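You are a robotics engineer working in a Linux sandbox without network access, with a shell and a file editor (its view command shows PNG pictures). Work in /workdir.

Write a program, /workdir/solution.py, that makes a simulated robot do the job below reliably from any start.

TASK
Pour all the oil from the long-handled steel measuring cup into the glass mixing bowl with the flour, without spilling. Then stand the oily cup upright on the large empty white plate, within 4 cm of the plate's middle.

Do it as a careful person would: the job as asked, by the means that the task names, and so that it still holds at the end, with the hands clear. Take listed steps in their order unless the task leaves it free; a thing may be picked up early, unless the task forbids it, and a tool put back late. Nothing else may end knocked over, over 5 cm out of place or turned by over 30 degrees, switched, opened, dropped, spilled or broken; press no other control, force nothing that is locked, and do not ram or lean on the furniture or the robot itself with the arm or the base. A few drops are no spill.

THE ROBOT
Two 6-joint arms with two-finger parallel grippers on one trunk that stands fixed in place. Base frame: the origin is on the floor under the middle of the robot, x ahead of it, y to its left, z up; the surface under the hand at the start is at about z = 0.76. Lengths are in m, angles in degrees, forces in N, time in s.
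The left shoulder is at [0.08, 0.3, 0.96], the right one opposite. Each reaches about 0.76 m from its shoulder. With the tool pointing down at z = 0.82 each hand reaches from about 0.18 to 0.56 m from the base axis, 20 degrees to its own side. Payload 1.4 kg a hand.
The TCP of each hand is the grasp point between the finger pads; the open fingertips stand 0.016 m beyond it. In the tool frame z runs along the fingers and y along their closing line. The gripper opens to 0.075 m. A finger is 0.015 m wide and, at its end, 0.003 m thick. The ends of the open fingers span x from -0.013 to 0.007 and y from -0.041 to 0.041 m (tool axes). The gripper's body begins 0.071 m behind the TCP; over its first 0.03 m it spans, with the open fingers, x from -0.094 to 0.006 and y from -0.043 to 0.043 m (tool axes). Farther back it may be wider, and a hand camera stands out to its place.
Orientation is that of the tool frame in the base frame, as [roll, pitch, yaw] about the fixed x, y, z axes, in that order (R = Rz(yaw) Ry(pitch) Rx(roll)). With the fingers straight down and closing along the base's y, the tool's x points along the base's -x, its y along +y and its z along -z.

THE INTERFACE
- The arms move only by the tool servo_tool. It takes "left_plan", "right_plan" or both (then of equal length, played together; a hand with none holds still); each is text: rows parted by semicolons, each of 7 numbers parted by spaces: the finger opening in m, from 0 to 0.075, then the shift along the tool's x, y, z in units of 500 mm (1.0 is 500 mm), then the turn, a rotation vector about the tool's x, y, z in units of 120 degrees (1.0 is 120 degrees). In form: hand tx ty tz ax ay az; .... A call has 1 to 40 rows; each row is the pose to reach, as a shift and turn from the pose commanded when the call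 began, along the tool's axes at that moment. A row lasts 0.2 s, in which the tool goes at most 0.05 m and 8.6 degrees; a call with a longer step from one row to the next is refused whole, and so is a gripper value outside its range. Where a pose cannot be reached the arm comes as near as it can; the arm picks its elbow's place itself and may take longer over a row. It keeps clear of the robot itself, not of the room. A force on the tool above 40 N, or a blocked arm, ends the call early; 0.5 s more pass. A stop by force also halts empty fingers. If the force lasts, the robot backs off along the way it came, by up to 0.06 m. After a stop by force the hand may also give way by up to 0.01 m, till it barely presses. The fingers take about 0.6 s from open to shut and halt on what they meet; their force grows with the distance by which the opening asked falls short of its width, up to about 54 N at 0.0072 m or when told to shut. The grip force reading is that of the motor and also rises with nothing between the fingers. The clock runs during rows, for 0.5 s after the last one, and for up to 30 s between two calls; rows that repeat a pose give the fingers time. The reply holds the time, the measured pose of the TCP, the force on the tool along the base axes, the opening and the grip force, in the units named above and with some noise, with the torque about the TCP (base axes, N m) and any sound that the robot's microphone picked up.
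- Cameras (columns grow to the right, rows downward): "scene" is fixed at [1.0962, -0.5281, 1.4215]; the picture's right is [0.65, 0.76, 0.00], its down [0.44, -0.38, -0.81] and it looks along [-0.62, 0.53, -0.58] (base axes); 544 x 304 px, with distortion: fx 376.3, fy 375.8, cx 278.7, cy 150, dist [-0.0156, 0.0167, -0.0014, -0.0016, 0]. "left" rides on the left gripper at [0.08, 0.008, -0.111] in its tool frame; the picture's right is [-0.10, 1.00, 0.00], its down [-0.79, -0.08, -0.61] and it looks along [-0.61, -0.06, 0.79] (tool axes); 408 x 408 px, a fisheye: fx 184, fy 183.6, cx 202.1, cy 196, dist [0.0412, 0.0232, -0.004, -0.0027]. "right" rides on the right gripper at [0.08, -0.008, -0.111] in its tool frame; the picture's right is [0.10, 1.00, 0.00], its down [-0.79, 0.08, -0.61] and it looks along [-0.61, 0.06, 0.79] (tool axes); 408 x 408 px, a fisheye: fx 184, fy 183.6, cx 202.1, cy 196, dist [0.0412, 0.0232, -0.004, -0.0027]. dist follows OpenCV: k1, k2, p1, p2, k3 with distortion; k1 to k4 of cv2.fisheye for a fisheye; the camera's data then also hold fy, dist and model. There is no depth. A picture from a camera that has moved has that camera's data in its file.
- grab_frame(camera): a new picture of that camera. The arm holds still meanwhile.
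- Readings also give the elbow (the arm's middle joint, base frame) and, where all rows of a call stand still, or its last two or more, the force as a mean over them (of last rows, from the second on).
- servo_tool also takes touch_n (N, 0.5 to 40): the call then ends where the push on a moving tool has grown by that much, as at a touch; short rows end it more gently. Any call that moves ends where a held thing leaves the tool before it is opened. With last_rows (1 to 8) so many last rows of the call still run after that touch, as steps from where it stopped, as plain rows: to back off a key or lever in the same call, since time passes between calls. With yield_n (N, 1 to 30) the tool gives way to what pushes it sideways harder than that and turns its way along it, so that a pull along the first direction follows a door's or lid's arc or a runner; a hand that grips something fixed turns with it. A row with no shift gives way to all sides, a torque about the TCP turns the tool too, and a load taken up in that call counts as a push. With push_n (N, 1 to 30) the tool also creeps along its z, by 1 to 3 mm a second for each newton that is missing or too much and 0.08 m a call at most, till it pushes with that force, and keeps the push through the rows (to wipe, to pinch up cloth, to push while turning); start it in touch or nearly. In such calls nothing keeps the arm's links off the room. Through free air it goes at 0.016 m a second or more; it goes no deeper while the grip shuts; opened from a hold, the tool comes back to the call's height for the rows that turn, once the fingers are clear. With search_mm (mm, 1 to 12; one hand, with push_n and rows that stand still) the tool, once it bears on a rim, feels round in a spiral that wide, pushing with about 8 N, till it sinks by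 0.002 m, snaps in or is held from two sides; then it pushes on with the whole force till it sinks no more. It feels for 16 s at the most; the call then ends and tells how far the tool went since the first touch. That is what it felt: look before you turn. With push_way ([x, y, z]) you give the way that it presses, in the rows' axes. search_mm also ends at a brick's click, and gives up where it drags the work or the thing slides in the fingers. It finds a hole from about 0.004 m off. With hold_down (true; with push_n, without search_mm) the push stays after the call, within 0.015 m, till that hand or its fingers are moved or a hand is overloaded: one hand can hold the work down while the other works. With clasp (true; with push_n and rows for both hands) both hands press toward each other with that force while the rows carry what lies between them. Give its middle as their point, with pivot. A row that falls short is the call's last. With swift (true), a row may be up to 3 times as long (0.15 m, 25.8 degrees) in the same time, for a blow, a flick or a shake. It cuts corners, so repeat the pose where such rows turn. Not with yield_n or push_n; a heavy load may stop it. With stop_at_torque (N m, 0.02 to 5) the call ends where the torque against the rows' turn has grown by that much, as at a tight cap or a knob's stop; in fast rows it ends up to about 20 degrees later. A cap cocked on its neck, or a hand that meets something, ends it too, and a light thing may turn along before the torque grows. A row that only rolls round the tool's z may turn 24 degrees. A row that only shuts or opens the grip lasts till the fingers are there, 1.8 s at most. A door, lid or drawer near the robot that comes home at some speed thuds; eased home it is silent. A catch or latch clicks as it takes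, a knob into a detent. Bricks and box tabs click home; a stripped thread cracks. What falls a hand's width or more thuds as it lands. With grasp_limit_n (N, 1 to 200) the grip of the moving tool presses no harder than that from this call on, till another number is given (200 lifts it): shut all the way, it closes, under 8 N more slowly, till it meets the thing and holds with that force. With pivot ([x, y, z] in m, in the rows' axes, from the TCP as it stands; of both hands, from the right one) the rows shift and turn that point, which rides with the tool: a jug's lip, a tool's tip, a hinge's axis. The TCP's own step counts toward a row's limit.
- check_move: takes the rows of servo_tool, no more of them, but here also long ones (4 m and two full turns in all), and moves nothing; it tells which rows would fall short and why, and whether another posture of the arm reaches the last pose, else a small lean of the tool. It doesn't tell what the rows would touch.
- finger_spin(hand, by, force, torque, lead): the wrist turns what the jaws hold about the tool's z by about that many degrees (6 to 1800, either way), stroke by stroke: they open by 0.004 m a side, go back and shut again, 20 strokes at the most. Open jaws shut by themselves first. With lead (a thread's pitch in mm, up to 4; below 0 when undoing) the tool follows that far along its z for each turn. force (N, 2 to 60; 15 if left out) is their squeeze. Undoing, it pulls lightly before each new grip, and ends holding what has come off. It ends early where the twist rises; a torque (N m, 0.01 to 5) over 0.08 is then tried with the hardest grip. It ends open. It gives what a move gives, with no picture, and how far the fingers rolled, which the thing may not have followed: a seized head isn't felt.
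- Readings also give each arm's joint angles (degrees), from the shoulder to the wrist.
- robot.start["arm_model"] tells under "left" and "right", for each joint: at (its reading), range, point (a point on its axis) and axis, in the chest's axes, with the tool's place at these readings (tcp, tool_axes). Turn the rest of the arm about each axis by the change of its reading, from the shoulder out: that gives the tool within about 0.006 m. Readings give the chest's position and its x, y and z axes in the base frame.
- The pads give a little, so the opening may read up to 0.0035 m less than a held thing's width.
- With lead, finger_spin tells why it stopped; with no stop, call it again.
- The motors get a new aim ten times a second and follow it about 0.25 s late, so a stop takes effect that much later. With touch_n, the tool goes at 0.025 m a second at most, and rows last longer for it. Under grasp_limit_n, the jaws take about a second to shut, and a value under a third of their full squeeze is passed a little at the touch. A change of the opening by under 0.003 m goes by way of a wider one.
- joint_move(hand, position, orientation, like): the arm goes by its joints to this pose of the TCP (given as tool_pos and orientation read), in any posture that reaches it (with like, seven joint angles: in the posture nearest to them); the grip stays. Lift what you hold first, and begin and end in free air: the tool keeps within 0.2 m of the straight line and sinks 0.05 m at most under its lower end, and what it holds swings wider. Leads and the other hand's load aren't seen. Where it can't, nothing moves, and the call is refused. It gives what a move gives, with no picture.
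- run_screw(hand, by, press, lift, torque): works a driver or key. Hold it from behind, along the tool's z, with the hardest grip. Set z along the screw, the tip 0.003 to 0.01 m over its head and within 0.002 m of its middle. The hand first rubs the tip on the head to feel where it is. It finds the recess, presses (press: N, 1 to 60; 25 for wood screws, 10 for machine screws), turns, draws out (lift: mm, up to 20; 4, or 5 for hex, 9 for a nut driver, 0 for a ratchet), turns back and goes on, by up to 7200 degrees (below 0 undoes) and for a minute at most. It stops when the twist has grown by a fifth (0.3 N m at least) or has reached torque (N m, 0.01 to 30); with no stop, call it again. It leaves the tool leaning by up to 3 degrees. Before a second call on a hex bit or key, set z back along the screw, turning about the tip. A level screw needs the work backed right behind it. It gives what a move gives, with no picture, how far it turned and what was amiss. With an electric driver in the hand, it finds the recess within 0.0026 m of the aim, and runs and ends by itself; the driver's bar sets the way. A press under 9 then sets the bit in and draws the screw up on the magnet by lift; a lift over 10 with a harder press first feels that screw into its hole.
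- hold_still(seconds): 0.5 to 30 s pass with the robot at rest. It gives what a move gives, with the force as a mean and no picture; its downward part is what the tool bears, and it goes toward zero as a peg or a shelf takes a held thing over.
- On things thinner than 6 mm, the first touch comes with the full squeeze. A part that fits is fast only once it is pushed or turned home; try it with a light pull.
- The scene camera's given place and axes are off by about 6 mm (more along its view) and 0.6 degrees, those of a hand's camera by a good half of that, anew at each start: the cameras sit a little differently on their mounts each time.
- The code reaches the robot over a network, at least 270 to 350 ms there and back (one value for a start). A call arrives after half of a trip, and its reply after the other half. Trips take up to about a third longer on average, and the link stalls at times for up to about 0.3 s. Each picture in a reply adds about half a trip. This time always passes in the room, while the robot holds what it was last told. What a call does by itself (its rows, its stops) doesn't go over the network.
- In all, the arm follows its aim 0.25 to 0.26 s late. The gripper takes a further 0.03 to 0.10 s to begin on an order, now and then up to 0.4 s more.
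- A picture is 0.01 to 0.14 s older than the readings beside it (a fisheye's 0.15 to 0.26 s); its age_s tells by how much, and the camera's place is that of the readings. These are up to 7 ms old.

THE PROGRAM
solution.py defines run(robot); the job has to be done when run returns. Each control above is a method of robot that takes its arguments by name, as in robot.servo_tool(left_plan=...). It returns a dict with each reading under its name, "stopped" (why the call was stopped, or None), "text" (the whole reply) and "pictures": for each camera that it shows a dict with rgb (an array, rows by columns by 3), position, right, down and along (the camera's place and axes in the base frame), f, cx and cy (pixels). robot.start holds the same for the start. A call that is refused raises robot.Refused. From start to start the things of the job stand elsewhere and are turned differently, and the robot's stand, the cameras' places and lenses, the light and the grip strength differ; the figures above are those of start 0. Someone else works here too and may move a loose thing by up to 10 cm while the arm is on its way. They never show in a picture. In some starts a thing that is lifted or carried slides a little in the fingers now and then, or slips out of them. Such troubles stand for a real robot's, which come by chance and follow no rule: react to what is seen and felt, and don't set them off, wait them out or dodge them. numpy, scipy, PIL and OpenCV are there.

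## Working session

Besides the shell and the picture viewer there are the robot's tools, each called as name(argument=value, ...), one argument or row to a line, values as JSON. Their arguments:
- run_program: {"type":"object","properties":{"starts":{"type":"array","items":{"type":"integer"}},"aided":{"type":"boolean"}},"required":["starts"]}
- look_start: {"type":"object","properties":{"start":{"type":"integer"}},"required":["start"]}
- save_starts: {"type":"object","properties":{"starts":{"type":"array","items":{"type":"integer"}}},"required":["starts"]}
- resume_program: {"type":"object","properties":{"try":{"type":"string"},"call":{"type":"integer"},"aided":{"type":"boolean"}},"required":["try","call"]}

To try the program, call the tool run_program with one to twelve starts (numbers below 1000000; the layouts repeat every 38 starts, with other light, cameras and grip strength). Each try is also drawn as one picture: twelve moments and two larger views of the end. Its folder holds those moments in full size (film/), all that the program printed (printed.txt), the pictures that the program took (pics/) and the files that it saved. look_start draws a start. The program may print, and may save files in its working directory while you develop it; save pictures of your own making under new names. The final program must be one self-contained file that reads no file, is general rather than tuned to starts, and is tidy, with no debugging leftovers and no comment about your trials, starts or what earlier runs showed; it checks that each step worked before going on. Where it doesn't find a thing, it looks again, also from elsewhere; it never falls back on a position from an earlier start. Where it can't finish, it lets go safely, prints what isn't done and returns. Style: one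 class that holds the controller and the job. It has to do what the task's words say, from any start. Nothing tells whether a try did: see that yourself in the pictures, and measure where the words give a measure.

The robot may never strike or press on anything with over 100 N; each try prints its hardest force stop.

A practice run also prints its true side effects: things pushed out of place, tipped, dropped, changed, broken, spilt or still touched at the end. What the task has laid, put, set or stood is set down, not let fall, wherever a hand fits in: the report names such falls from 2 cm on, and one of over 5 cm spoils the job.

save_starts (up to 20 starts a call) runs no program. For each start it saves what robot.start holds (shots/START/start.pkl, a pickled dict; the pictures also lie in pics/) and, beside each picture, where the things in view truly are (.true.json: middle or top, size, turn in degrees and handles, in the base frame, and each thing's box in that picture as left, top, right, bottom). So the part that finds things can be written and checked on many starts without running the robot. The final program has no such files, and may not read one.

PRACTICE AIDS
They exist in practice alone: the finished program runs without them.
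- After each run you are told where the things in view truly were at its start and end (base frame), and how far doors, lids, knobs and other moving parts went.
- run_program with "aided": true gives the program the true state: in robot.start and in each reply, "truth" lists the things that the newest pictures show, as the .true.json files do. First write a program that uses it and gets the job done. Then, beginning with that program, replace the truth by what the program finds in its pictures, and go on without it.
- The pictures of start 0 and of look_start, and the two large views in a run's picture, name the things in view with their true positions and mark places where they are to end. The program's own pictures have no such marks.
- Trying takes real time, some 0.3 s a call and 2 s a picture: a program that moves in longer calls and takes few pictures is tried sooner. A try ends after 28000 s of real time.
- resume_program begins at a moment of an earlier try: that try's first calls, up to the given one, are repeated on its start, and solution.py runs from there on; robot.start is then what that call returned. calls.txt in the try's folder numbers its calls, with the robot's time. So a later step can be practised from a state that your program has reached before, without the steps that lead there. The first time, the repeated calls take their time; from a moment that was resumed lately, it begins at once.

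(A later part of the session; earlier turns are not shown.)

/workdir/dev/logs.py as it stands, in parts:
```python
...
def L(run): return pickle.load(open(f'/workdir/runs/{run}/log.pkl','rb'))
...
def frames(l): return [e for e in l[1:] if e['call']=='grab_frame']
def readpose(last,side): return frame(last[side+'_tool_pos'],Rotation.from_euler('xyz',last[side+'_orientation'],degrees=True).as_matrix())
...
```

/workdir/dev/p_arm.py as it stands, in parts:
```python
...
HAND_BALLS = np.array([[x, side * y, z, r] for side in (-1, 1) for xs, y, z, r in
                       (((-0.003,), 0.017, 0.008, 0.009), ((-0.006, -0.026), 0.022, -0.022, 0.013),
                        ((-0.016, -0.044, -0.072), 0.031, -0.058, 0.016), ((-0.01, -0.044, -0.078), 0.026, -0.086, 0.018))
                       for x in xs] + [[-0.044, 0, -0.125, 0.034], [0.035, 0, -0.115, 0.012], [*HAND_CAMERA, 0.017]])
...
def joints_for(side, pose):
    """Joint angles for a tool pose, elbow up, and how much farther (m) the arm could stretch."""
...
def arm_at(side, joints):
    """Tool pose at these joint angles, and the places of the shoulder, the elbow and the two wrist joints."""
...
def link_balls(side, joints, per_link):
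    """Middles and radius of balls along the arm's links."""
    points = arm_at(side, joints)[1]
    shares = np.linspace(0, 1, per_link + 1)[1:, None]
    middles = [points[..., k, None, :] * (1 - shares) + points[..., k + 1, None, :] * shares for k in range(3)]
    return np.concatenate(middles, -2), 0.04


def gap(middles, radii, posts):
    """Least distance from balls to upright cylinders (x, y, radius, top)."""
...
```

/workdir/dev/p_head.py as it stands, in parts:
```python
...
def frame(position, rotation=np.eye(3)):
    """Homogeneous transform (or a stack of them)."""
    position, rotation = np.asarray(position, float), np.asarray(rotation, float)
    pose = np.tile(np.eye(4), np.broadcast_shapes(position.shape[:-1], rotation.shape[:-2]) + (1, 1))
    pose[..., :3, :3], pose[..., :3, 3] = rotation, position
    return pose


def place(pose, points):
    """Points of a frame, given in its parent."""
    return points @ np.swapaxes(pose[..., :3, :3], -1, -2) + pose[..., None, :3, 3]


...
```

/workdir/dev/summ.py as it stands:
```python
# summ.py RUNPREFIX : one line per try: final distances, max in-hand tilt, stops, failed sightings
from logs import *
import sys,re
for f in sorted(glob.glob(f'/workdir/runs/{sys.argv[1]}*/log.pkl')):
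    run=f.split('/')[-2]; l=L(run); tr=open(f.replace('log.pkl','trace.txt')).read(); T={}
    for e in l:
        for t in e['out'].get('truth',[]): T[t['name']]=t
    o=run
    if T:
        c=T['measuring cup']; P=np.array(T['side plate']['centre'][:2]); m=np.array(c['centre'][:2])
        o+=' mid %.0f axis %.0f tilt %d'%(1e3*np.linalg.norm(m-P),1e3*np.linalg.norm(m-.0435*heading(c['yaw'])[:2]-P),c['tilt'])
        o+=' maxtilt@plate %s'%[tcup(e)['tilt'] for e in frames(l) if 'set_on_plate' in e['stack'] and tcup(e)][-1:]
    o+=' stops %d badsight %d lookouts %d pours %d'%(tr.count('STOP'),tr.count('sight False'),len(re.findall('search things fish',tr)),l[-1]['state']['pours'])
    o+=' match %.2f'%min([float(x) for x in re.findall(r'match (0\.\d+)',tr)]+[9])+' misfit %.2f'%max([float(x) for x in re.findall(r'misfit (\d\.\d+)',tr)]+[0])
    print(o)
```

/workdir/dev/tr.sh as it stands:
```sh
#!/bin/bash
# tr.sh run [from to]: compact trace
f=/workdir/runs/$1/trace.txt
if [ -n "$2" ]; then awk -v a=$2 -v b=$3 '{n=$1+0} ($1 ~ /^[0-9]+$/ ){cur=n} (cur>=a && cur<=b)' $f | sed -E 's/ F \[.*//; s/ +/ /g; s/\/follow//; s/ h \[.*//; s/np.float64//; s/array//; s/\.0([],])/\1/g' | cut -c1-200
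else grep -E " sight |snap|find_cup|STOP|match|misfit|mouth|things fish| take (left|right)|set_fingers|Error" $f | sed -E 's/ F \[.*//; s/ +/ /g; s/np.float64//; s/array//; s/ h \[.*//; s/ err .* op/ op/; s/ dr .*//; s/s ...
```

```bash
cd /workdir; python3 dev/summ.py 023; for r in 71 81 151; do grep -hE "snap believed| take (left|right)|sight (True|False)|STOP|set_fingers" runs/023_start$r/trace.txt | sed -E 's/ +/ /g; s/ h \[.*//; s/np.float64//; s/array//; s/offsets.*shift/shift/; s/ dr .*//' | grep -v "let_go\|pour snap\|set_on_plate" | cut -c1-150; echo; done
```

```text
023_start114 mid 25 axis 18 tilt 0 maxtilt@plate [15] stops 0 badsight 0 lookouts 0 pours 1 match 0.72 misfit 0.28
023_start151 mid 16 axis 28 tilt 0 maxtilt@plate [15] stops 1 badsight 0 lookouts 0 pours 1 match 0.74 misfit 0.44
023_start61 mid 24 axis 20 tilt 0 maxtilt@plate [14] stops 0 badsight 0 lookouts 0 pours 1 match 0.75 misfit 0.74
023_start71 mid 22 axis 24 tilt 0 maxtilt@plate [14] stops 0 badsight 0 lookouts 0 pours 1 match 0.68 misfit 1.47
023_start72 mid 21 axis 24 tilt 0 maxtilt@plate [15] stops 0 badsight 0 lookouts 0 pours 1 match 0.68 misfit 0.47
023_start73 mid 23 axis 23 tilt 0 maxtilt@plate [14] stops 0 badsight 0 lookouts 0 pours 1 match 0.69 misfit 0.43
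023_start81 mid 21 axis 23 tilt 0 maxtilt@plate [14] stops 0 badsight 0 lookouts 0 pours 1 match 0.69 misfit 0.43
023_start94 mid 28 axis 16 tilt 0 maxtilt@plate [15] stops 0 badsight 0 lookouts 0 pours 1 match 0.78 misfit 0.40
 7 t15 take take left rim az -64 tilt 56
 15 t41 take sight True cup [619.6 -83.5 812. ] 34.0 shift [-8.9 -7.1 0. ] TRUE [668. -58. 786.] yaw 33.0 tilt 0
 18 t50 take/set_fingers l 12 pos [ 593.8 -102.9 808.6] err [ 5.2 -3.1 5.6] [-0.6 -1.6 0. ] op 7.9/32
 24 t58 snap believed [653. -55.4 829.6] 35 tilt 0 TRUE [655. -63. 786.] yaw 31.0 tilt 0
 28 t72 take take right rim az -49 tilt 42
 36 t99 take sight True cup [621.8 -90. 812. ] 28.9 shift [ 6.5 -10.5 0. ] TRUE [655. -63. 786.] yaw 31.0 tilt 0
 38 t107 take take right rim az -40 tilt 42
 46 t132 take sight True cup [635.6 -86.6 812. ] 28.9 shift [20.3 -7.1 0. ] TRUE [655. -63. 786.] yaw 31.0 tilt 0
 49 t142 take/set_fingers r 12 pos [ 614. -112.7 799.6] err [ 1.1 0.6 -3.4] [ 0.4 -0. -0.2] op 7.3/36
 55 t149 snap believed [669.8 -67. 837.2] 29 tilt 1 TRUE [640. -67. 838.] yaw 35.0 tilt 4
 59 t162 set_aside/set_down snap believed [461.6 87.8 826.4] 99 tilt 1 TRUE [446. 83. 831.] yaw 104.0 tilt 8
 70 t176 set_aside/set_down snap believed [470.6 94.7 782.6] 100 tilt 1 TRUE [453. 91. 789.] yaw 105.0 tilt 9
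 74 t190 take take left R20 az -54 tilt 90
 82 t208 take sight True cup [457.9 50.4 812. ] 107.0 shift [-2.1 -4. 0. ] TRUE [454. 92. 786.] yaw 106.0 tilt 0
 86 t222 take/set_fingers l 12 pos [442.2 118.6 834.1] err [-0.9 1.5 -4.4] [0.1 1.3 0.3] op 1.7/54
 89 t225 snap believed [442.4 90.7 837.5] 107 tilt 10 TRUE [451. 86. 841.] yaw 105.0 tilt 10
111 t280 snap believed [ 596.2 -230.9 929.1] 103 tilt 0 TRUE [ 603. -232. 932.] yaw 101.0 tilt 2

 7 t14 take take left rim az -33 tilt 58
 15 t40 take sight True cup [734.2 13.2 812. ] 55.0 shift [12.4 -7.2 0. ] TRUE [740. 43. 786.] yaw 57.0 tilt 0
 17 t49 take take left rim az -33 tilt 62
 25 t72 take sight True cup [736.6 12.8 812. ] 54.9 shift [14.7 -7.7 0. ] TRUE [740. 43. 786.] yaw 57.0 tilt 0
 31 t88 take/set_fingers l 12 pos [714.5 -11.2 812.4] err [3.1 1.3 6.2] [-0.3 -1.6 0.1] op 6.8/43
 35 t92 snap believed [756.9 52. 832.1] 55 tilt 1 TRUE [716. 52. 822.] yaw 72.0 tilt 4
 39 t104 set_aside/set_down snap believed [477.9 118.5 829.4] 109 tilt 1 TRUE [449. 105. 818.] yaw 125.0 tilt 7
 52 t122 set_aside/set_down snap believed [487.5 115.2 796.2] 110 tilt 1 TRUE [461. 101. 786.] yaw 124.0 tilt 10
 56 t134 take take left R0 az -57 tilt 90
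 64 t153 take sight True cup [502.4 65.4 812. ] 123.9 shift [ 11.4 -16.7 0. ] TRUE [462. 104. 786.] yaw 123.0 tilt 0
 68 t166 take/set_fingers l 12 pos [464.3 121.7 836.7] err [-0.6 0.8 -3.1] [0.1 1. 0.1] op 1.9/60
 72 t171 snap believed [475.8 100.8 838.5] 124 tilt 6 TRUE [460. 102. 842.] yaw 123.0 tilt 6
 94 t226 snap believed [ 602.5 -223.6 929.7] 124 tilt 0 TRUE [ 589. -222. 923.] yaw 124.0 tilt 0

 7 t14 take take left rim az 2 tilt 58
 15 t40 take sight True cup [688.1 -23.3 812. ] -144.0 shift [-2.2 7. 0. ] TRUE [655. -45. 786.] yaw -145.0 tilt 0
 19 t51 take/set_fingers l 12 pos [681.1 10.2 808.5] err [ 2.4 -1. 2.3] [-0.7 -0.4 0.4] op 6.6/32
 25 t59 snap believed [646.7 -44.4 827.8] -144 tilt 1 TRUE [637. -32. 822.] yaw -154.0 tilt 4
 STOP 27 stopped in row 19 (left hand): the held thing left the tool; the commanded pose is now the measured one
 31 t84 take take left L65 az -53 tilt 90
 39 t112 take sight True cup [677.2 -11.9 812. ] -166.6 shift [-0.7 7. 0. ] TRUE [635. -18. 786.] yaw -168.0 tilt 0
 43 t126 take/set_fingers l 12 pos [604.9 -42.3 825.7] err [-0.6 0.1 -1.7] [ 0.1 -0.2 0.1] op 2.5/52
 48 t133 snap believed [629.7 -19.7 827. ] -167 tilt 0 TRUE [627. -12. 825.] yaw -165.0 tilt 1
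 70 t198 snap believed [ 543.5 -270.8 919.7] 168 tilt 1 TRUE [ 545. -259. 913.] yaw 164.0 tilt 3
```

View /workdir/runs/023_start71/film.png

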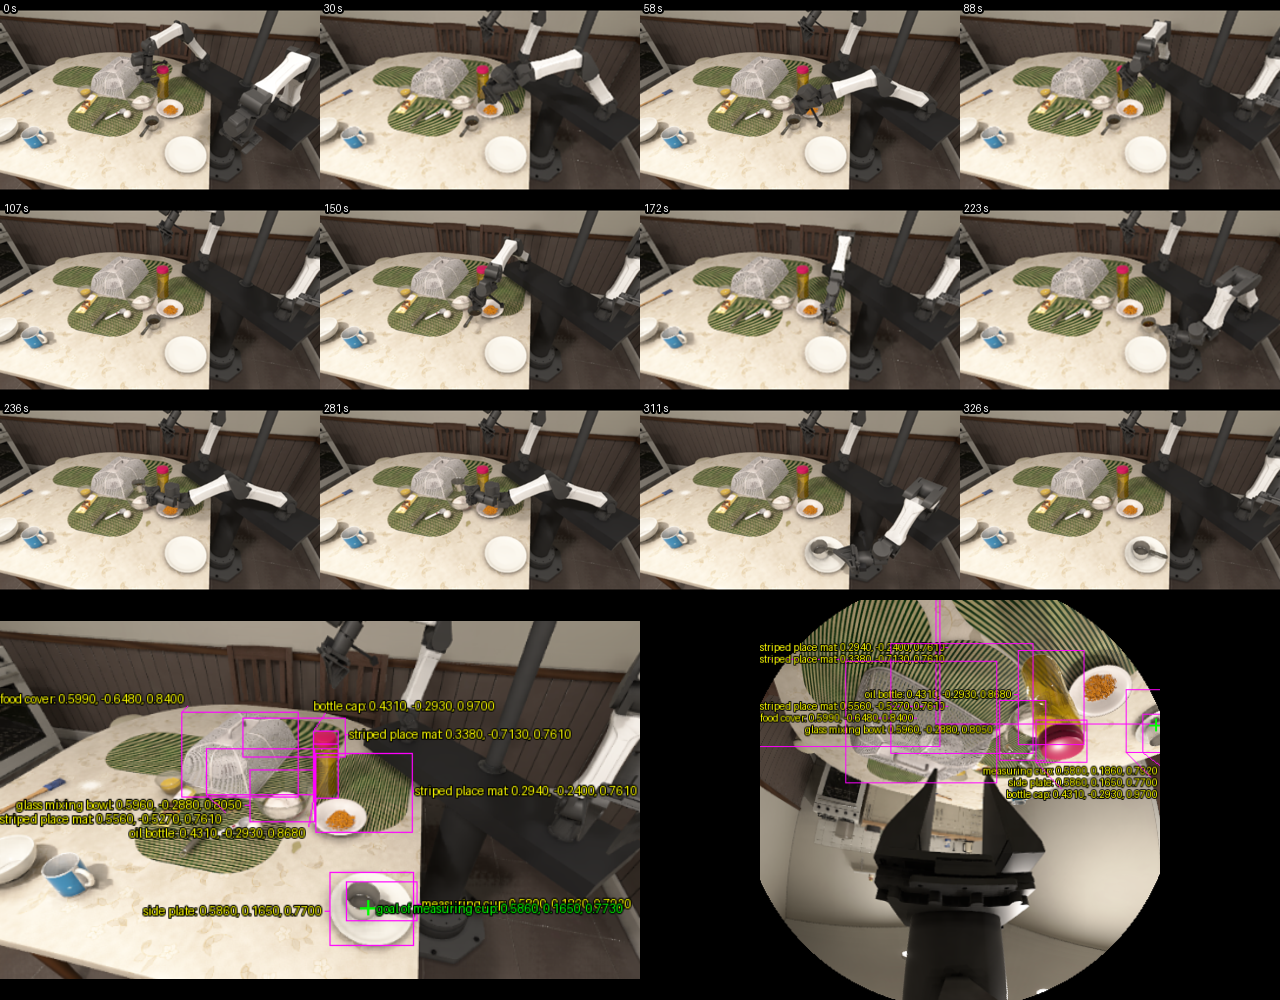

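```bash
cd /workdir/dev && python3 - <<'E'
from logs import *
l=L('023_start71'); p=None
for e in frames(l):
    for t in e['out'].get('truth',[]):
        if t['name']=='oil bottle' and (p is None or (t['centre'],t['yaw'])!=p): p=(t['centre'],t['yaw']); print(e['n'],e['stack'][1:],p,t['tilt'])
import types
B=[(0.431,-0.293,.043,.982)]
for e in l[1:60]:
    if e['call']!='servo_tool': continue
    s=[k for k in e['kw'] if k.endswith('_plan')][0][:-5]
    if s!='right': continue
    C=arm_at(s,e['state']['command'][s])[0]
    rows=np.array([[float(x) for x in r.split()] for r in e['kw'][s+'_plan'].split(';')])
    P=C@frame(rows[:,1:4]*.5,Rotation.from_rotvec(rows[:,4:]*120,degrees=True).as_matrix())
    a=gap(*link_balls(s,joints_for(s,P)[0],4),B); h=gap(place(P,HAND_BALLS[:,:3]),HAND_BALLS[:,3],B)
    print(e['n'],'/'.join(e['stack'][1:3]),'arm %.0f hand %.0f'%(a.min()*1e3,h.min()*1e3),e['state']['things'].get('bottle',np.zeros(2))*1e3,e['state']['offsets'][s],e['out'][s+'_wrist_force'])
for run,n in (('020_start34',24),('023_start151',27)):
    e=[e for e in L(run) if e['n']==n][0]
    rows=np.array([[float(x) for x in r.split()] for r in e['kw']['left_plan'].split(';')])
    print(run,len(rows),'steps mm',np.linalg.norm(np.diff(rows[:,1:4],axis=0),axis=1)[:22]*500,'deg',np.linalg.norm(np.diff(rows[:,4:],axis=0),axis=1)[:22]*120, e['out']['left_wrist_force'],e['out']['left_opening'],e['out']['left_grasp_force'], e['out']['text'][-200:])
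E
cd ..; dev/tr.sh 023_start71 16 27 | cut -c1-170
```

```text
7 ['search', 'survey', 'look'] ([0.431, -0.293, 0.868], 135.0) 0
38 ['search', 'survey', 'look'] ([0.431, -0.293, 0.868], 134.0) 0
3 follow/play arm 66 hand 14 [0. 0.] [0. 0. 0. 0. 0. 0.] [7.1, 0.6, 1.1]
4 follow/play arm 111 hand 39 [0. 0.] [0. 0. 0. 0. 0. 0.] [-1.0, -0.1, -3.7]
6 search/park arm 217 hand 101 [0. 0.] [0. 0. 0. 0. 0. 0.] [2.2, 0.0, 3.1]
29 take/travel arm 182 hand 66 [ 420.9 -293.9] [0. 0. 0. 0. 0. 0.] [-3.9, -3.8, -1.3]
31 take/sight_cup arm 184 hand 108 [ 420.9 -293.9] [0. 0. 0. 0. 0. 0.] [-4.3, -3.1, -1.8]
33 take/sight_cup arm 130 hand 107 [ 420.9 -293.9] [ 0.5 -1.  -0.5 -0.4 -0.1 -0.3] [2.1, 1.2, 2.9]
35 take/sight_cup arm 97 hand 119 [ 420.9 -293.9] [ 0.7 -1.6 -0.  -0.8 -0.5  0.3] [2.2, 0.5, -0.2]
37 search/park arm 103 hand 47 [ 436.3 -297.4] [ 0.8 -2.4  0.9 -1.4 -0.4  1. ] [0.5, 0.7, -1.8]
39 take/travel arm 162 hand 59 [ 437.3 -297.4] [ 0.8 -2.4  0.9 -1.4 -0.4  1. ] [-5.6, -4.3, -1.3]
41 take/sight_cup arm 164 hand 102 [ 437.3 -297.4] [ 0.8 -2.4  0.9 -1.4 -0.4  1. ] [-3.8, -2.6, 0.2]
43 take/sight_cup arm 148 hand 106 [ 437.3 -297.4] [ 0.3 -0.4 -0.6 -1.4 -0.8  0.1] [-5.3, -3.8, -0.2]
45 take/sight_cup arm 115 hand 121 [ 437.3 -297.4] [ 0.3 -0.3 -0.6 -1.7 -0.9  0.3] [-7.6, -4.4, 0.1]
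47 take/go arm 84 hand 140 [ 451.1 -294. ] [ 0.4  0.  -0.8 -2.2 -1.   0.5] [-5.3, -1.4, 1.6]
48 take/go arm 77 hand 155 [ 451.1 -294. ] [ 0.4  0.  -0.8 -2.2 -1.   0.5] [-4.7, -1.6, 1.2]
49 take/set_fingers arm 78 hand 155 [ 451.1 -294. ] [ 0.4  0.  -0.8 -2.2 -1.   0.5] [0.8, 0.7, -2.3]
50 take/tighten arm 80 hand 158 [ 451.1 -294. ] [ 0.4  0.  -0.8 -2.2 -1.   0.5] [-1.5, -0.1, -0.9]
51 take/tighten arm 80 hand 158 [ 451.1 -294. ] [ 0.4  0.  -0.8 -2.2 -1.   0.5] [-1.3, -0.6, -0.3]
52 take/go arm 81 hand 154 [ 451.1 -294. ] [ 0.4  0.  -0.8 -2.2 -1.   0.5] [-2.9, -1.2, -2.4]
53 take/go arm 93 hand 154 [ 451.1 -294. ] [ 0.4  0.  -0.8 -2.2 -1.   0.5] [-3.7, -2.7, -2.6]
57 set_aside/set_down arm 97 hand 156 [ 458.1 -304.9] [ 0.4  0.  -0.8 -2.2 -1.   0.5] [4.0, 1.7, -2.1]
020_start34 27 steps mm [1.4 1.2 1.4 1.4 1.2 0.8 2.8 3.1 3.3 3.4 3.5 3.5 3.5 3.4 3.4 3.2 3.1 2.9 2.6 2.3 2.  1.6] deg [0.9 1.1 1.5 1.8 2.1 2.3 2.7 2.9 3.1 3.2 3.3 3.3 3.3 3.3 3.2 3.1 2.9 2.7 2.5 2.2 1.9 1.5] [-3.1, 1.3, -1.0] 0.0 45.8 sition: [-0.0002, -0.0001, 0.96]
chest axes: [[1.0, 0.0, 0.0], [0.0, 1.0, 0.0], [0.0, 0.0, 1.0]]
stopped in row 19 (left hand): the held thing left the tool; the commanded pose is now the measured one
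023_start151 26 steps mm [0.5 0.7 1.  1.2 1.4 1.5 1.7 1.8 1.8 1.9 1.9 1.9 1.9 2.2 4.  2.9 5.5 6.7 1.3 1.1 0.9 0.7] deg [0.8 1.2 1.6 2.  2.3 2.6 2.8 3.  3.2 3.3 3.3 3.4 3.3 3.3 3.2 3.  2.8 2.6 2.3 2.  1.6 1.2] [4.2, -3.1, 1.0] 0.0 37.3 est position: [0.0, 0.0, 0.9599]
chest axes: [[1.0, 0.0, 0.0], [0.0, 1.0, 0.0], [0.0, 0.0, 1.0]]
stopped in row 19 (left hand): the held thing left the tool; the commanded pose is now the measured one
 16 t45 take/go l 9 pos [585.7 -99. 832.3] err [-1. -0.5 -0.7] [ 0. -0. -0.] op 40.0/0 dr [ 0.5 -1. 0.5]
 17 t47 take/go l 7 pos [589.2 -99.4 803. ] err [0.7 0.4 0. ] [ 0. -0. -0.] op 40.0/0 dr [ 0.4 -0.8 0.4]
 18 t50 take/set_fingers l 12 pos [ 593.8 -102.9 808.6] err [ 5.2 -3.1 5.6] [-0.6 -1.6 0. ] op 7.9/32 dr [ 0.3 -0.2 1. ]
 19 t52 take/tighten l 3 pos [ 594.3 -102.2 809. ] err [0.5 0.7 0.4] [0.2 0.1 0. ] op 8.0/31 dr [0.2 0.1 0.6]
 20 t53 take/tighten l 3 pos [ 594.5 -102. 809.2] err [0.2 0.2 0.2] [-0. 0. 0.] op 8.0/32 dr [0.2 0.1 0.6]
 21 t56 take/go l 9 pos [574.5 -92.6 825.3] err [-10. 4.2 -22.7] [ 1.5 3.2 -0.3] op 4.2/55 low 831.0 dr [-0.7 -0.3 -0.5]
 22 t58 take/go/settle l 5 pos [586.3 -96.6 846.6] err [ 1.8 0.1 -1.4] [0. 0.1 0.5] op 0.0/39 low 855.6 dr [-1. 0.1 -0.5]
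 24 t58 snap believed [653. -55.4 829.6] 35 tilt 0 TRUE [655. -63. 786.] yaw 31.0 tilt 0
 25 t62 let_go/set_fingers l 12 pos [587.5 -96.6 846.9] err [1.1 0. 0.2] [-0.1 -0.6 -0.2] op 39.8/0 dr [ 0. -0.2 0.4]
 26 t65 let_go/withdraw/go l 10 pos [569.2 -84.4 931.5] err [-2.1 -0. -5.3] [0.3 0.6 0. ] op 39.8/0 dr [-0.1 -0.6 0.4]
 27 t72 search/park/travel l 30 pos [ 328.6 420.6 1082.1] err [-1.4 0.6 2.1] [-0.1 -0. 0.2] op 39.8/0 dr [-0. -0.2 0.1]
```

```bash
cd /workdir/dev && python3 - <<'E'
from logs import *
for f in sorted(glob.glob('/workdir/runs/02[023]*/log.pkl')):
    run=f.split('/')[-2]; l=L(run); o=[]; cur=None
    for i,e in enumerate(l[1:]):
        if e['call']!='servo_tool': continue
        k=[k for k in e['kw'] if k.endswith('_plan')][0]; s=k[:-5]
        v='%.1f/%.0f'%(1e3*e['out'][s+'_opening'],e['out'][s+'_grasp_force'])
        if e['stack'][1:3]==['take','set_fingers']: cur=['H' if abs(readpose(e['out'],s)[2,1])>.5 else 'RIM',v]; o.append(cur)
        elif cur and e['stack'][1:3]==['take','tighten']: cur.append('t'+v)
        elif cur and 'set_fingers' in e['stack']: cur=None
        elif cur and (abs(float(v.split('/')[1])-float(cur[-1].split('/')[1]))>4 or abs(float(v.split('/')[0])-float(cur[-1].lstrip('t').split('/')[0]))>.7): cur.append(v)
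    print(run,' | '.join(' '.join(c) for c in o))
E
```

```text
020_start1 H 2.1/54
020_start10 H 2.5/11 t2.0/59 t2.0/59
020_start23 RIM 6.6/35 t6.5/52 t6.5/52 | H 1.2/56
020_start33 RIM 7.0/30 t7.0/30 t7.0/30 6.0/26 | H 1.9/55
020_start34 RIM 6.2/60 0.0/46 | RIM 6.0/60 | H 2.1/60
020_start35 RIM 7.7/34 t7.6/48 t7.7/48 | H 1.7/60
022_start113 RIM 7.3/18 t7.3/17 t7.3/18 5.5/53 | H 1.9/52
022_start115 RIM 7.0/36 t7.0/36 t7.0/36 6.2/32 | H 2.0/55
022_start48 H 2.3/11 t2.0/59 t2.0/59 | H 1.7/59
022_start56 RIM 6.1/9 t6.1/10 t6.1/10 | RIM 7.0/24 t7.0/24 t7.0/24 5.2/52 | RIM 7.8/39 t7.8/39 t7.8/39 | RIM 6.8/29 t6.8/30 t6.8/29 | RIM 7.9/32 t7.8/32 t7.8/32 | RIM 7.9/40 t7.7/40 t7.7/40 | RIM 7.3/41 5.1/52 | H 2.1/10 t2.1/9 t2.1/10
022_start66 H 2.0/53
022_start70 H 2.2/9 t2.2/10 t2.2/10 1.2/52
022_start76 RIM 6.7/54 | H 2.7/10 t2.7/10 t2.7/10 | H 1.2/54
023_start114 RIM 7.7/22 t7.7/21 t7.7/21 | H 2.1/54
023_start151 RIM 6.6/32 t6.6/32 t6.6/32 0.0/37 | H 2.5/52 1.6/52 0.9/52
023_start61 RIM 8.3/36 t8.2/45 t8.2/44 5.2/56 | H 1.7/56
023_start71 RIM 7.9/32 t8.0/31 t8.0/32 4.2/55 0.0/39 | RIM 7.3/36 t7.3/37 t7.3/36 | H 1.7/54
023_start72 RIM 6.0/60 | H 2.2/60
023_start73 RIM 6.5/30 t6.1/55 t6.0/55 5.3/49 | H 1.8/59
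023_start81 RIM 6.8/43 6.0/39 | H 1.9/60
023_start94 RIM 6.6/40 5.7/36 | H 1.9/52
```

```bash
cd /workdir && wc -l dev/p_*.py && cat dev/build.sh
```

```text
  182 dev/p_arm.py
   67 dev/p_dev.py
  114 dev/p_fit.py
   64 dev/p_head.py
  494 dev/p_job.py
  146 dev/p_plan.py
  177 dev/p_scene.py
 1244 total
#!/bin/bash
# build.sh [dev]  -> /workdir/solution.py
cd /workdir/dev; cat p_head.py p_scene.py p_fit.py p_arm.py p_plan.py p_job.py > ../solution.py
[ "$1" = dev ] && cat p_dev.py >> ../solution.py
python3 -c "import ast;ast.parse(open('/workdir/solution.py').read())"; wc -l ../solution.py
```

```bash
cd /workdir && cat dev/p_head.py dev/p_arm.py
```

```text
"""Pour the oil from the steel measuring cup into the mixing bowl, then stand the cup on the white plate."""
import itertools

import cv2
import numpy as np
from scipy import ndimage, optimize, signal
from scipy.spatial.transform import Rotation

UP = np.array([0.0, 0.0, 1.0])
TABLE = 0.76

# The things of the job (m). The cup's frame lies in the middle of its mouth, x along the handle.
CUP_RADIUS, CUP_FOOT_RADIUS, CUP_HEIGHT = 0.038, 0.035, 0.052
HANDLE_END, HANDLE_WIDTH = 0.126, 0.017
RIM = TABLE + CUP_HEIGHT
PLATE_RADIUS, PLATE_TOP, PLATE_FLOOR = 0.099, TABLE + 0.019, TABLE + 0.006
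BOWL_RADIUS, BOWL_TOP = 0.101, TABLE + 0.09
FLOUR_RADIUS, FLOUR_LEVEL = 0.06, TABLE + 0.024
DISH_RADIUS, DISH_TOP = 0.084, TABLE + 0.031
BOTTLE_RADIUS, BOTTLE_TOP = 0.043, TABLE + 0.222


def turn(axis, degrees):
    """Rotation matrix (or a stack of them) about the x, y or z axis."""
    angle = np.radians(np.asarray(degrees, float))
    i, j = {"x": (1, 2), "y": (2, 0), "z": (0, 1)}[axis]
    matrix = np.tile(np.eye(3), angle.shape + (1, 1))
    matrix[..., i, i] = matrix[..., j, j] = np.cos(angle)
    matrix[..., j, i] = np.sin(angle)
    matrix[..., i, j] = -np.sin(angle)
    return matrix


def frame(position, rotation=np.eye(3)):
    """Homogeneous transform (or a stack of them)."""
    position, rotation = np.asarray(position, float), np.asarray(rotation, float)
    pose = np.tile(np.eye(4), np.broadcast_shapes(position.shape[:-1], rotation.shape[:-2]) + (1, 1))
    pose[..., :3, :3], pose[..., :3, 3] = rotation, position
    return pose


def place(pose, points):
    """Points of a frame, given in its parent."""
    return points @ np.swapaxes(pose[..., :3, :3], -1, -2) + pose[..., None, :3, 3]


def heading(degrees):
    return turn("z", degrees)[..., 0]


def bearing(vector):
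    return np.degrees(np.arctan2(vector[..., 1], vector[..., 0]))


def wrap(degrees):
    return (degrees + 180.0) % 360.0 - 180.0


def apart(first, second):
    """Distance and angle (degrees) between poses."""
    cosine = (np.sum(first[..., :3, :3] * second[..., :3, :3], (-2, -1)) - 1) / 2
    return np.linalg.norm(first[..., :3, 3] - second[..., :3, 3], axis=-1), np.degrees(np.arccos(np.clip(cosine, -1, 1)))


# ---------------------------------------------------------------- the arms

SIDES = ("left", "right")
BASE = {"left": np.array([0.06, 0.3, 0.96]), "right": np.array([0.06, -0.3, 0.96])}
SHOULDER_OUT, UPPER_ARM, FOREARM, WRIST = 0.02, 0.264, 0.2522, 0.074
FOREARM_RISE = 13.76
TCP_FROM_WRIST = np.array([0.044, 0.0, 0.1663])
HAND_CAMERA = np.array([0.085, 0.0, -0.117])
FINGERS_AHEAD = np.array([[0.0, 0.0, 1.0], [0.0, 1.0, 0.0], [-1.0, 0.0, 0.0]])
JOINT_LOW = np.array([-120.0, -88.0, -72.0, -88.0, -88.0, -118.0])
JOINT_HIGH = np.array([120.0, 118.0, 85.0, 88.0, 88.0, 118.0])
JOINT_LAG = np.array([0.2, 0.6, 0.3, 0.4, 0.3, 0.25])      # how far friction holds a joint behind its command
JOINT_ERROR = np.array([0.7, 1.3, 1.4, 1.5, 1.4, 2.0])     # how far a joint commonly lies from its reading

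# The table and the robot's own pedestal, as very wide posts (x, y, radius, top).
GROUND = [(0.0, 0.0, 10.0, TABLE), (0.166 - 10.0, 0.0, 10.0, 0.866)]

# Balls (x, y, z, radius) that cover the hand, in the tool's frame, and the cup, in its own.
HAND_BALLS = np.array([[x, side * y, z, r] for side in (-1, 1) for xs, y, z, r in
                       (((-0.003,), 0.017, 0.008, 0.009), ((-0.006, -0.026), 0.022, -0.022, 0.013),
                        ((-0.016, -0.044, -0.072), 0.031, -0.058, 0.016), ((-0.01, -0.044, -0.078), 0.026, -0.086, 0.018))
                       for x in xs] + [[-0.044, 0, -0.125, 0.034], [0.035, 0, -0.115, 0.012], [*HAND_CAMERA, 0.017]])
HANDLE_BALLS = np.array([[x, 0, 0, 0.009] for x in np.linspace(0.046, HANDLE_END - 0.007, 6)])
CUP_BALLS = np.vstack([[[*(radius * heading(angle)[:2]), z, 0.002] for angle in range(0, 360, 45) for radius, z in
                        ((CUP_RADIUS, 0.0), (CUP_FOOT_RADIUS, 0.002 - CUP_HEIGHT))], HANDLE_BALLS])
CUP_COVER = np.vstack([[0, 0, -CUP_HEIGHT / 2, 0.05], HANDLE_BALLS + [0, 0, 0, 0.005]])


def moved_balls(pose, balls):
    return np.column_stack([place(pose, balls[:, :3]), balls[:, 3]])


def aim(yaw, tilt):
    """Tool orientation with the fingers leaning from straight down toward a yaw and closing level."""
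    return turn("z", yaw) @ turn("y", 90.0 - np.asarray(tilt)) @ FINGERS_AHEAD


def joints_for(side, pose):
    """Joint angles for a tool pose, elbow up, and how much farther (m) the arm could stretch."""
    wrist = pose[..., :3, 3] - pose[..., :3, :3] @ TCP_FROM_WRIST - BASE[side]
    swing = bearing(wrist)
    hand = turn("z", -swing) @ pose[..., :3, :3] @ FINGERS_AHEAD.T
    pitch = np.arctan2(-hand[..., 2, 0], hand[..., 0, 0])
    yaw = np.degrees(np.arcsin(np.clip(hand[..., 1, 0], -1, 1)))
    roll = np.degrees(np.arctan2(-hand[..., 1, 2], hand[..., 1, 1]))
    out = np.hypot(wrist[..., 0], wrist[..., 1]) - SHOULDER_OUT - WRIST * np.cos(pitch)
    rise = wrist[..., 2] + WRIST * np.sin(pitch)
    span = np.hypot(out, rise)
    at_shoulder = np.arccos(np.clip((UPPER_ARM ** 2 + span ** 2 - FOREARM ** 2) / (2 * UPPER_ARM * span), -1, 1))
    at_elbow = np.arccos(np.clip((UPPER_ARM ** 2 + FOREARM ** 2 - span ** 2) / (2 * UPPER_ARM * FOREARM), -1, 1))
    shoulder = 90 - np.degrees(np.arctan2(rise, out) + at_shoulder)
    elbow = 90 + FOREARM_RISE - np.degrees(at_elbow)
    joints = np.stack([swing, shoulder, elbow, np.degrees(pitch) - shoulder - elbow, yaw, roll], -1)
    return joints, UPPER_ARM + FOREARM - span


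def arm_at(side, joints):
    """Tool pose at these joint angles, and the places of the shoulder, the elbow and the two wrist joints."""
    swing, shoulder, elbow, pitch, yaw, roll = np.moveaxis(joints, -1, 0)
    plane = turn("z", swing)
    points = [BASE[side] + SHOULDER_OUT * plane[..., 0]]
    for length, dip in ((UPPER_ARM, shoulder - 90), (FOREARM, shoulder + elbow - FOREARM_RISE),
                        (WRIST, shoulder + elbow + pitch)):
        points.append(points[-1] + length * (plane @ turn("y", dip))[..., 0])
    rotation = plane @ turn("y", shoulder + elbow + pitch) @ turn("z", yaw) @ turn("x", roll) @ FINGERS_AHEAD
    return frame(points[-1] + rotation @ TCP_FROM_WRIST, rotation), np.stack(points, -2)


def one_row_toward(side, joints, goal):
    """The joint angles nearest to a goal that lie within their range and within one row's step of the given ones."""
    overstretch = max(JOINT_LOW[2] - goal[2], 0.0)
    goal = np.clip(goal + overstretch * np.array([0, -0.49, 1, -0.51, 0, 0]), JOINT_LOW, JOINT_HIGH)
    distance, degrees = apart(arm_at(side, joints)[0], arm_at(side, goal)[0])
    return joints + (goal - joints) / max(1.0, distance / 0.046, degrees / 7.8)


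def reconcile(side, views, cup):
    """(joint offsets, cup pose near the given one, misfit) that best explain views of the standing cup.

    A view is the joints' readings and the cup's pose in the tool's frame. The misfit is about 1 for sound views.
    """
    joints, in_hand = (np.array(column) for column in zip(*views))

    def estimate(numbers):
        moved = shifted(cup, at_height(0.01 * numbers[6:8], 0.0)) @ frame(np.zeros(3), turn("z", 2.0 * numbers[8]))
        return JOINT_ERROR * numbers[:6], moved

    def errors(numbers):
        offsets, moved = estimate(numbers)
        off = np.linalg.inv(moved) @ arm_at(side, joints + offsets)[0] @ in_hand
        return np.append(off[:, :3, 3] / 0.003, Rotation.from_matrix(off[:, :3, :3]).as_rotvec(degrees=True) / 1.2)

    best = optimize.least_squares(lambda numbers: np.append(numbers, errors(numbers)), np.zeros(9)).x
    return *estimate(best), np.sqrt(np.mean(errors(best) ** 2))


def link_balls(side, joints, per_link):
    """Middles and radius of balls along the arm's links."""
    points = arm_at(side, joints)[1]
    shares = np.linspace(0, 1, per_link + 1)[1:, None]
    middles = [points[..., k, None, :] * (1 - shares) + points[..., k + 1, None, :] * shares for k in range(3)]
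    return np.concatenate(middles, -2), 0.04


def gap(middles, radii, posts):
    """Least distance from balls to upright cylinders (x, y, radius, top)."""
    least = np.inf
    for x, y, radius, top in posts:
        beside, above = np.hypot(middles[..., 0] - x, middles[..., 1] - y) - radius, middles[..., 2] - top
        distance = np.where((beside > 0) & (above > 0), np.hypot(beside, above), np.maximum(beside, above))
        least = np.minimum(least, (distance - radii).min(-1))
    return least


def clearances(side, poses, posts, grip=None):
    """For the ground and each post, the room left by the arm, the hand and the cup if it is held in this grip.

    Only a third of the room beside a tall post counts.
    """
    parts = [link_balls(side, joints_for(side, poses)[0], 2), (place(poses, HAND_BALLS[:, :3]), HAND_BALLS[:, 3])]
    if grip is not None:
        parts.append((place(poses @ np.linalg.inv(grip), CUP_BALLS[:, :3]), CUP_BALLS[:, 3]))
    rooms = [np.min([gap(*part, group) for part in parts], 0) - 0.006 for group in [GROUND] + [[post] for post in posts]]
    return np.array(rooms[:1] + [room / (3 if post[3] > BOWL_TOP else 1) for room, post in zip(rooms[1:], posts)])


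def reach_ease(side, poses):
    """How comfortably the arm reaches tool poses: under 0 it does not, 1 is ample."""
    joints, spare = joints_for(side, poses)
    travel = np.minimum(joints - JOINT_LOW, JOINT_HIGH - joints).min(-1)
    return np.minimum(np.minimum(spare / 0.04, (travel - 4) / 12), 1.0)


def ease(side, poses, posts, grip=None):
    """How comfortably the arm takes tool poses among the posts, on the same scale."""
    return np.minimum(reach_ease(side, poses), clearances(side, poses, posts, grip).min(0) / 0.02)


def sweep(side, start, goal, lift, pull):
    """A path (as a function of its share, 0 to 1) that swings round the arm's base, bowed up and inward."""
    swings = [bearing(pose[:3, 3] - BASE[side]) for pose in (start, goal)]
    pivots = [frame(BASE[side], turn("z", swing)) for swing in swings]
    straight = line(*(np.linalg.inv(pivot) @ pose for pivot, pose in zip(pivots, (start, goal))))

    def path(shares):
        bow = frame(np.sin(np.pi * shares)[:, None] * [-pull, 0, lift])
        return frame(BASE[side], turn("z", swings[0] + shares * (swings[1] - swings[0]))) @ bow @ straight(shares)
    return path


def best_sweep(side, start, goal, posts, grip):
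    """The least bowed sweep that keeps clear of everything, or None."""
    best, least = None, np.inf
    for bow in itertools.product((0, 0.015, 0.03, 0.06, 0.1, 0.16), (0, 0.03, 0.07, 0.13)):
        path = sweep(side, start, goal, *bow)
        poses = path(np.linspace(0.04, 0.96, 24))
        room, short = clearances(side, poses, posts, grip), np.maximum(-reach_ease(side, poses), 0)
        cost = sum(bow) + 3 * np.sum(np.maximum(1 - room / 0.03, 0) ** 3, 0).mean() + short.mean()
        if cost < least and room[:, 3:].min() > -0.004:
            best, least = path, cost
    return best


def line(start, goal):
    """The straight path between two poses, as a function of its share."""
    twist = Rotation.from_matrix(goal[:3, :3] @ start[:3, :3].T).as_rotvec()

    def path(shares):
        return frame(start[:3, 3] + shares[:, None] * (goal[:3, 3] - start[:3, 3]),
                     Rotation.from_rotvec(shares[:, None] * twist).as_matrix() @ start[:3, :3])
    return path


def shifted(pose, shift):
    return frame(shift) @ pose


def raised(side, poses, lift):
    """Poses lifted along an arc that starts straight up and bends toward the arm's base."""
    return shifted(poses, lift * UP + 2.5 * lift ** 2 * heading(bearing(BASE[side] - poses[..., :3, 3])))
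```

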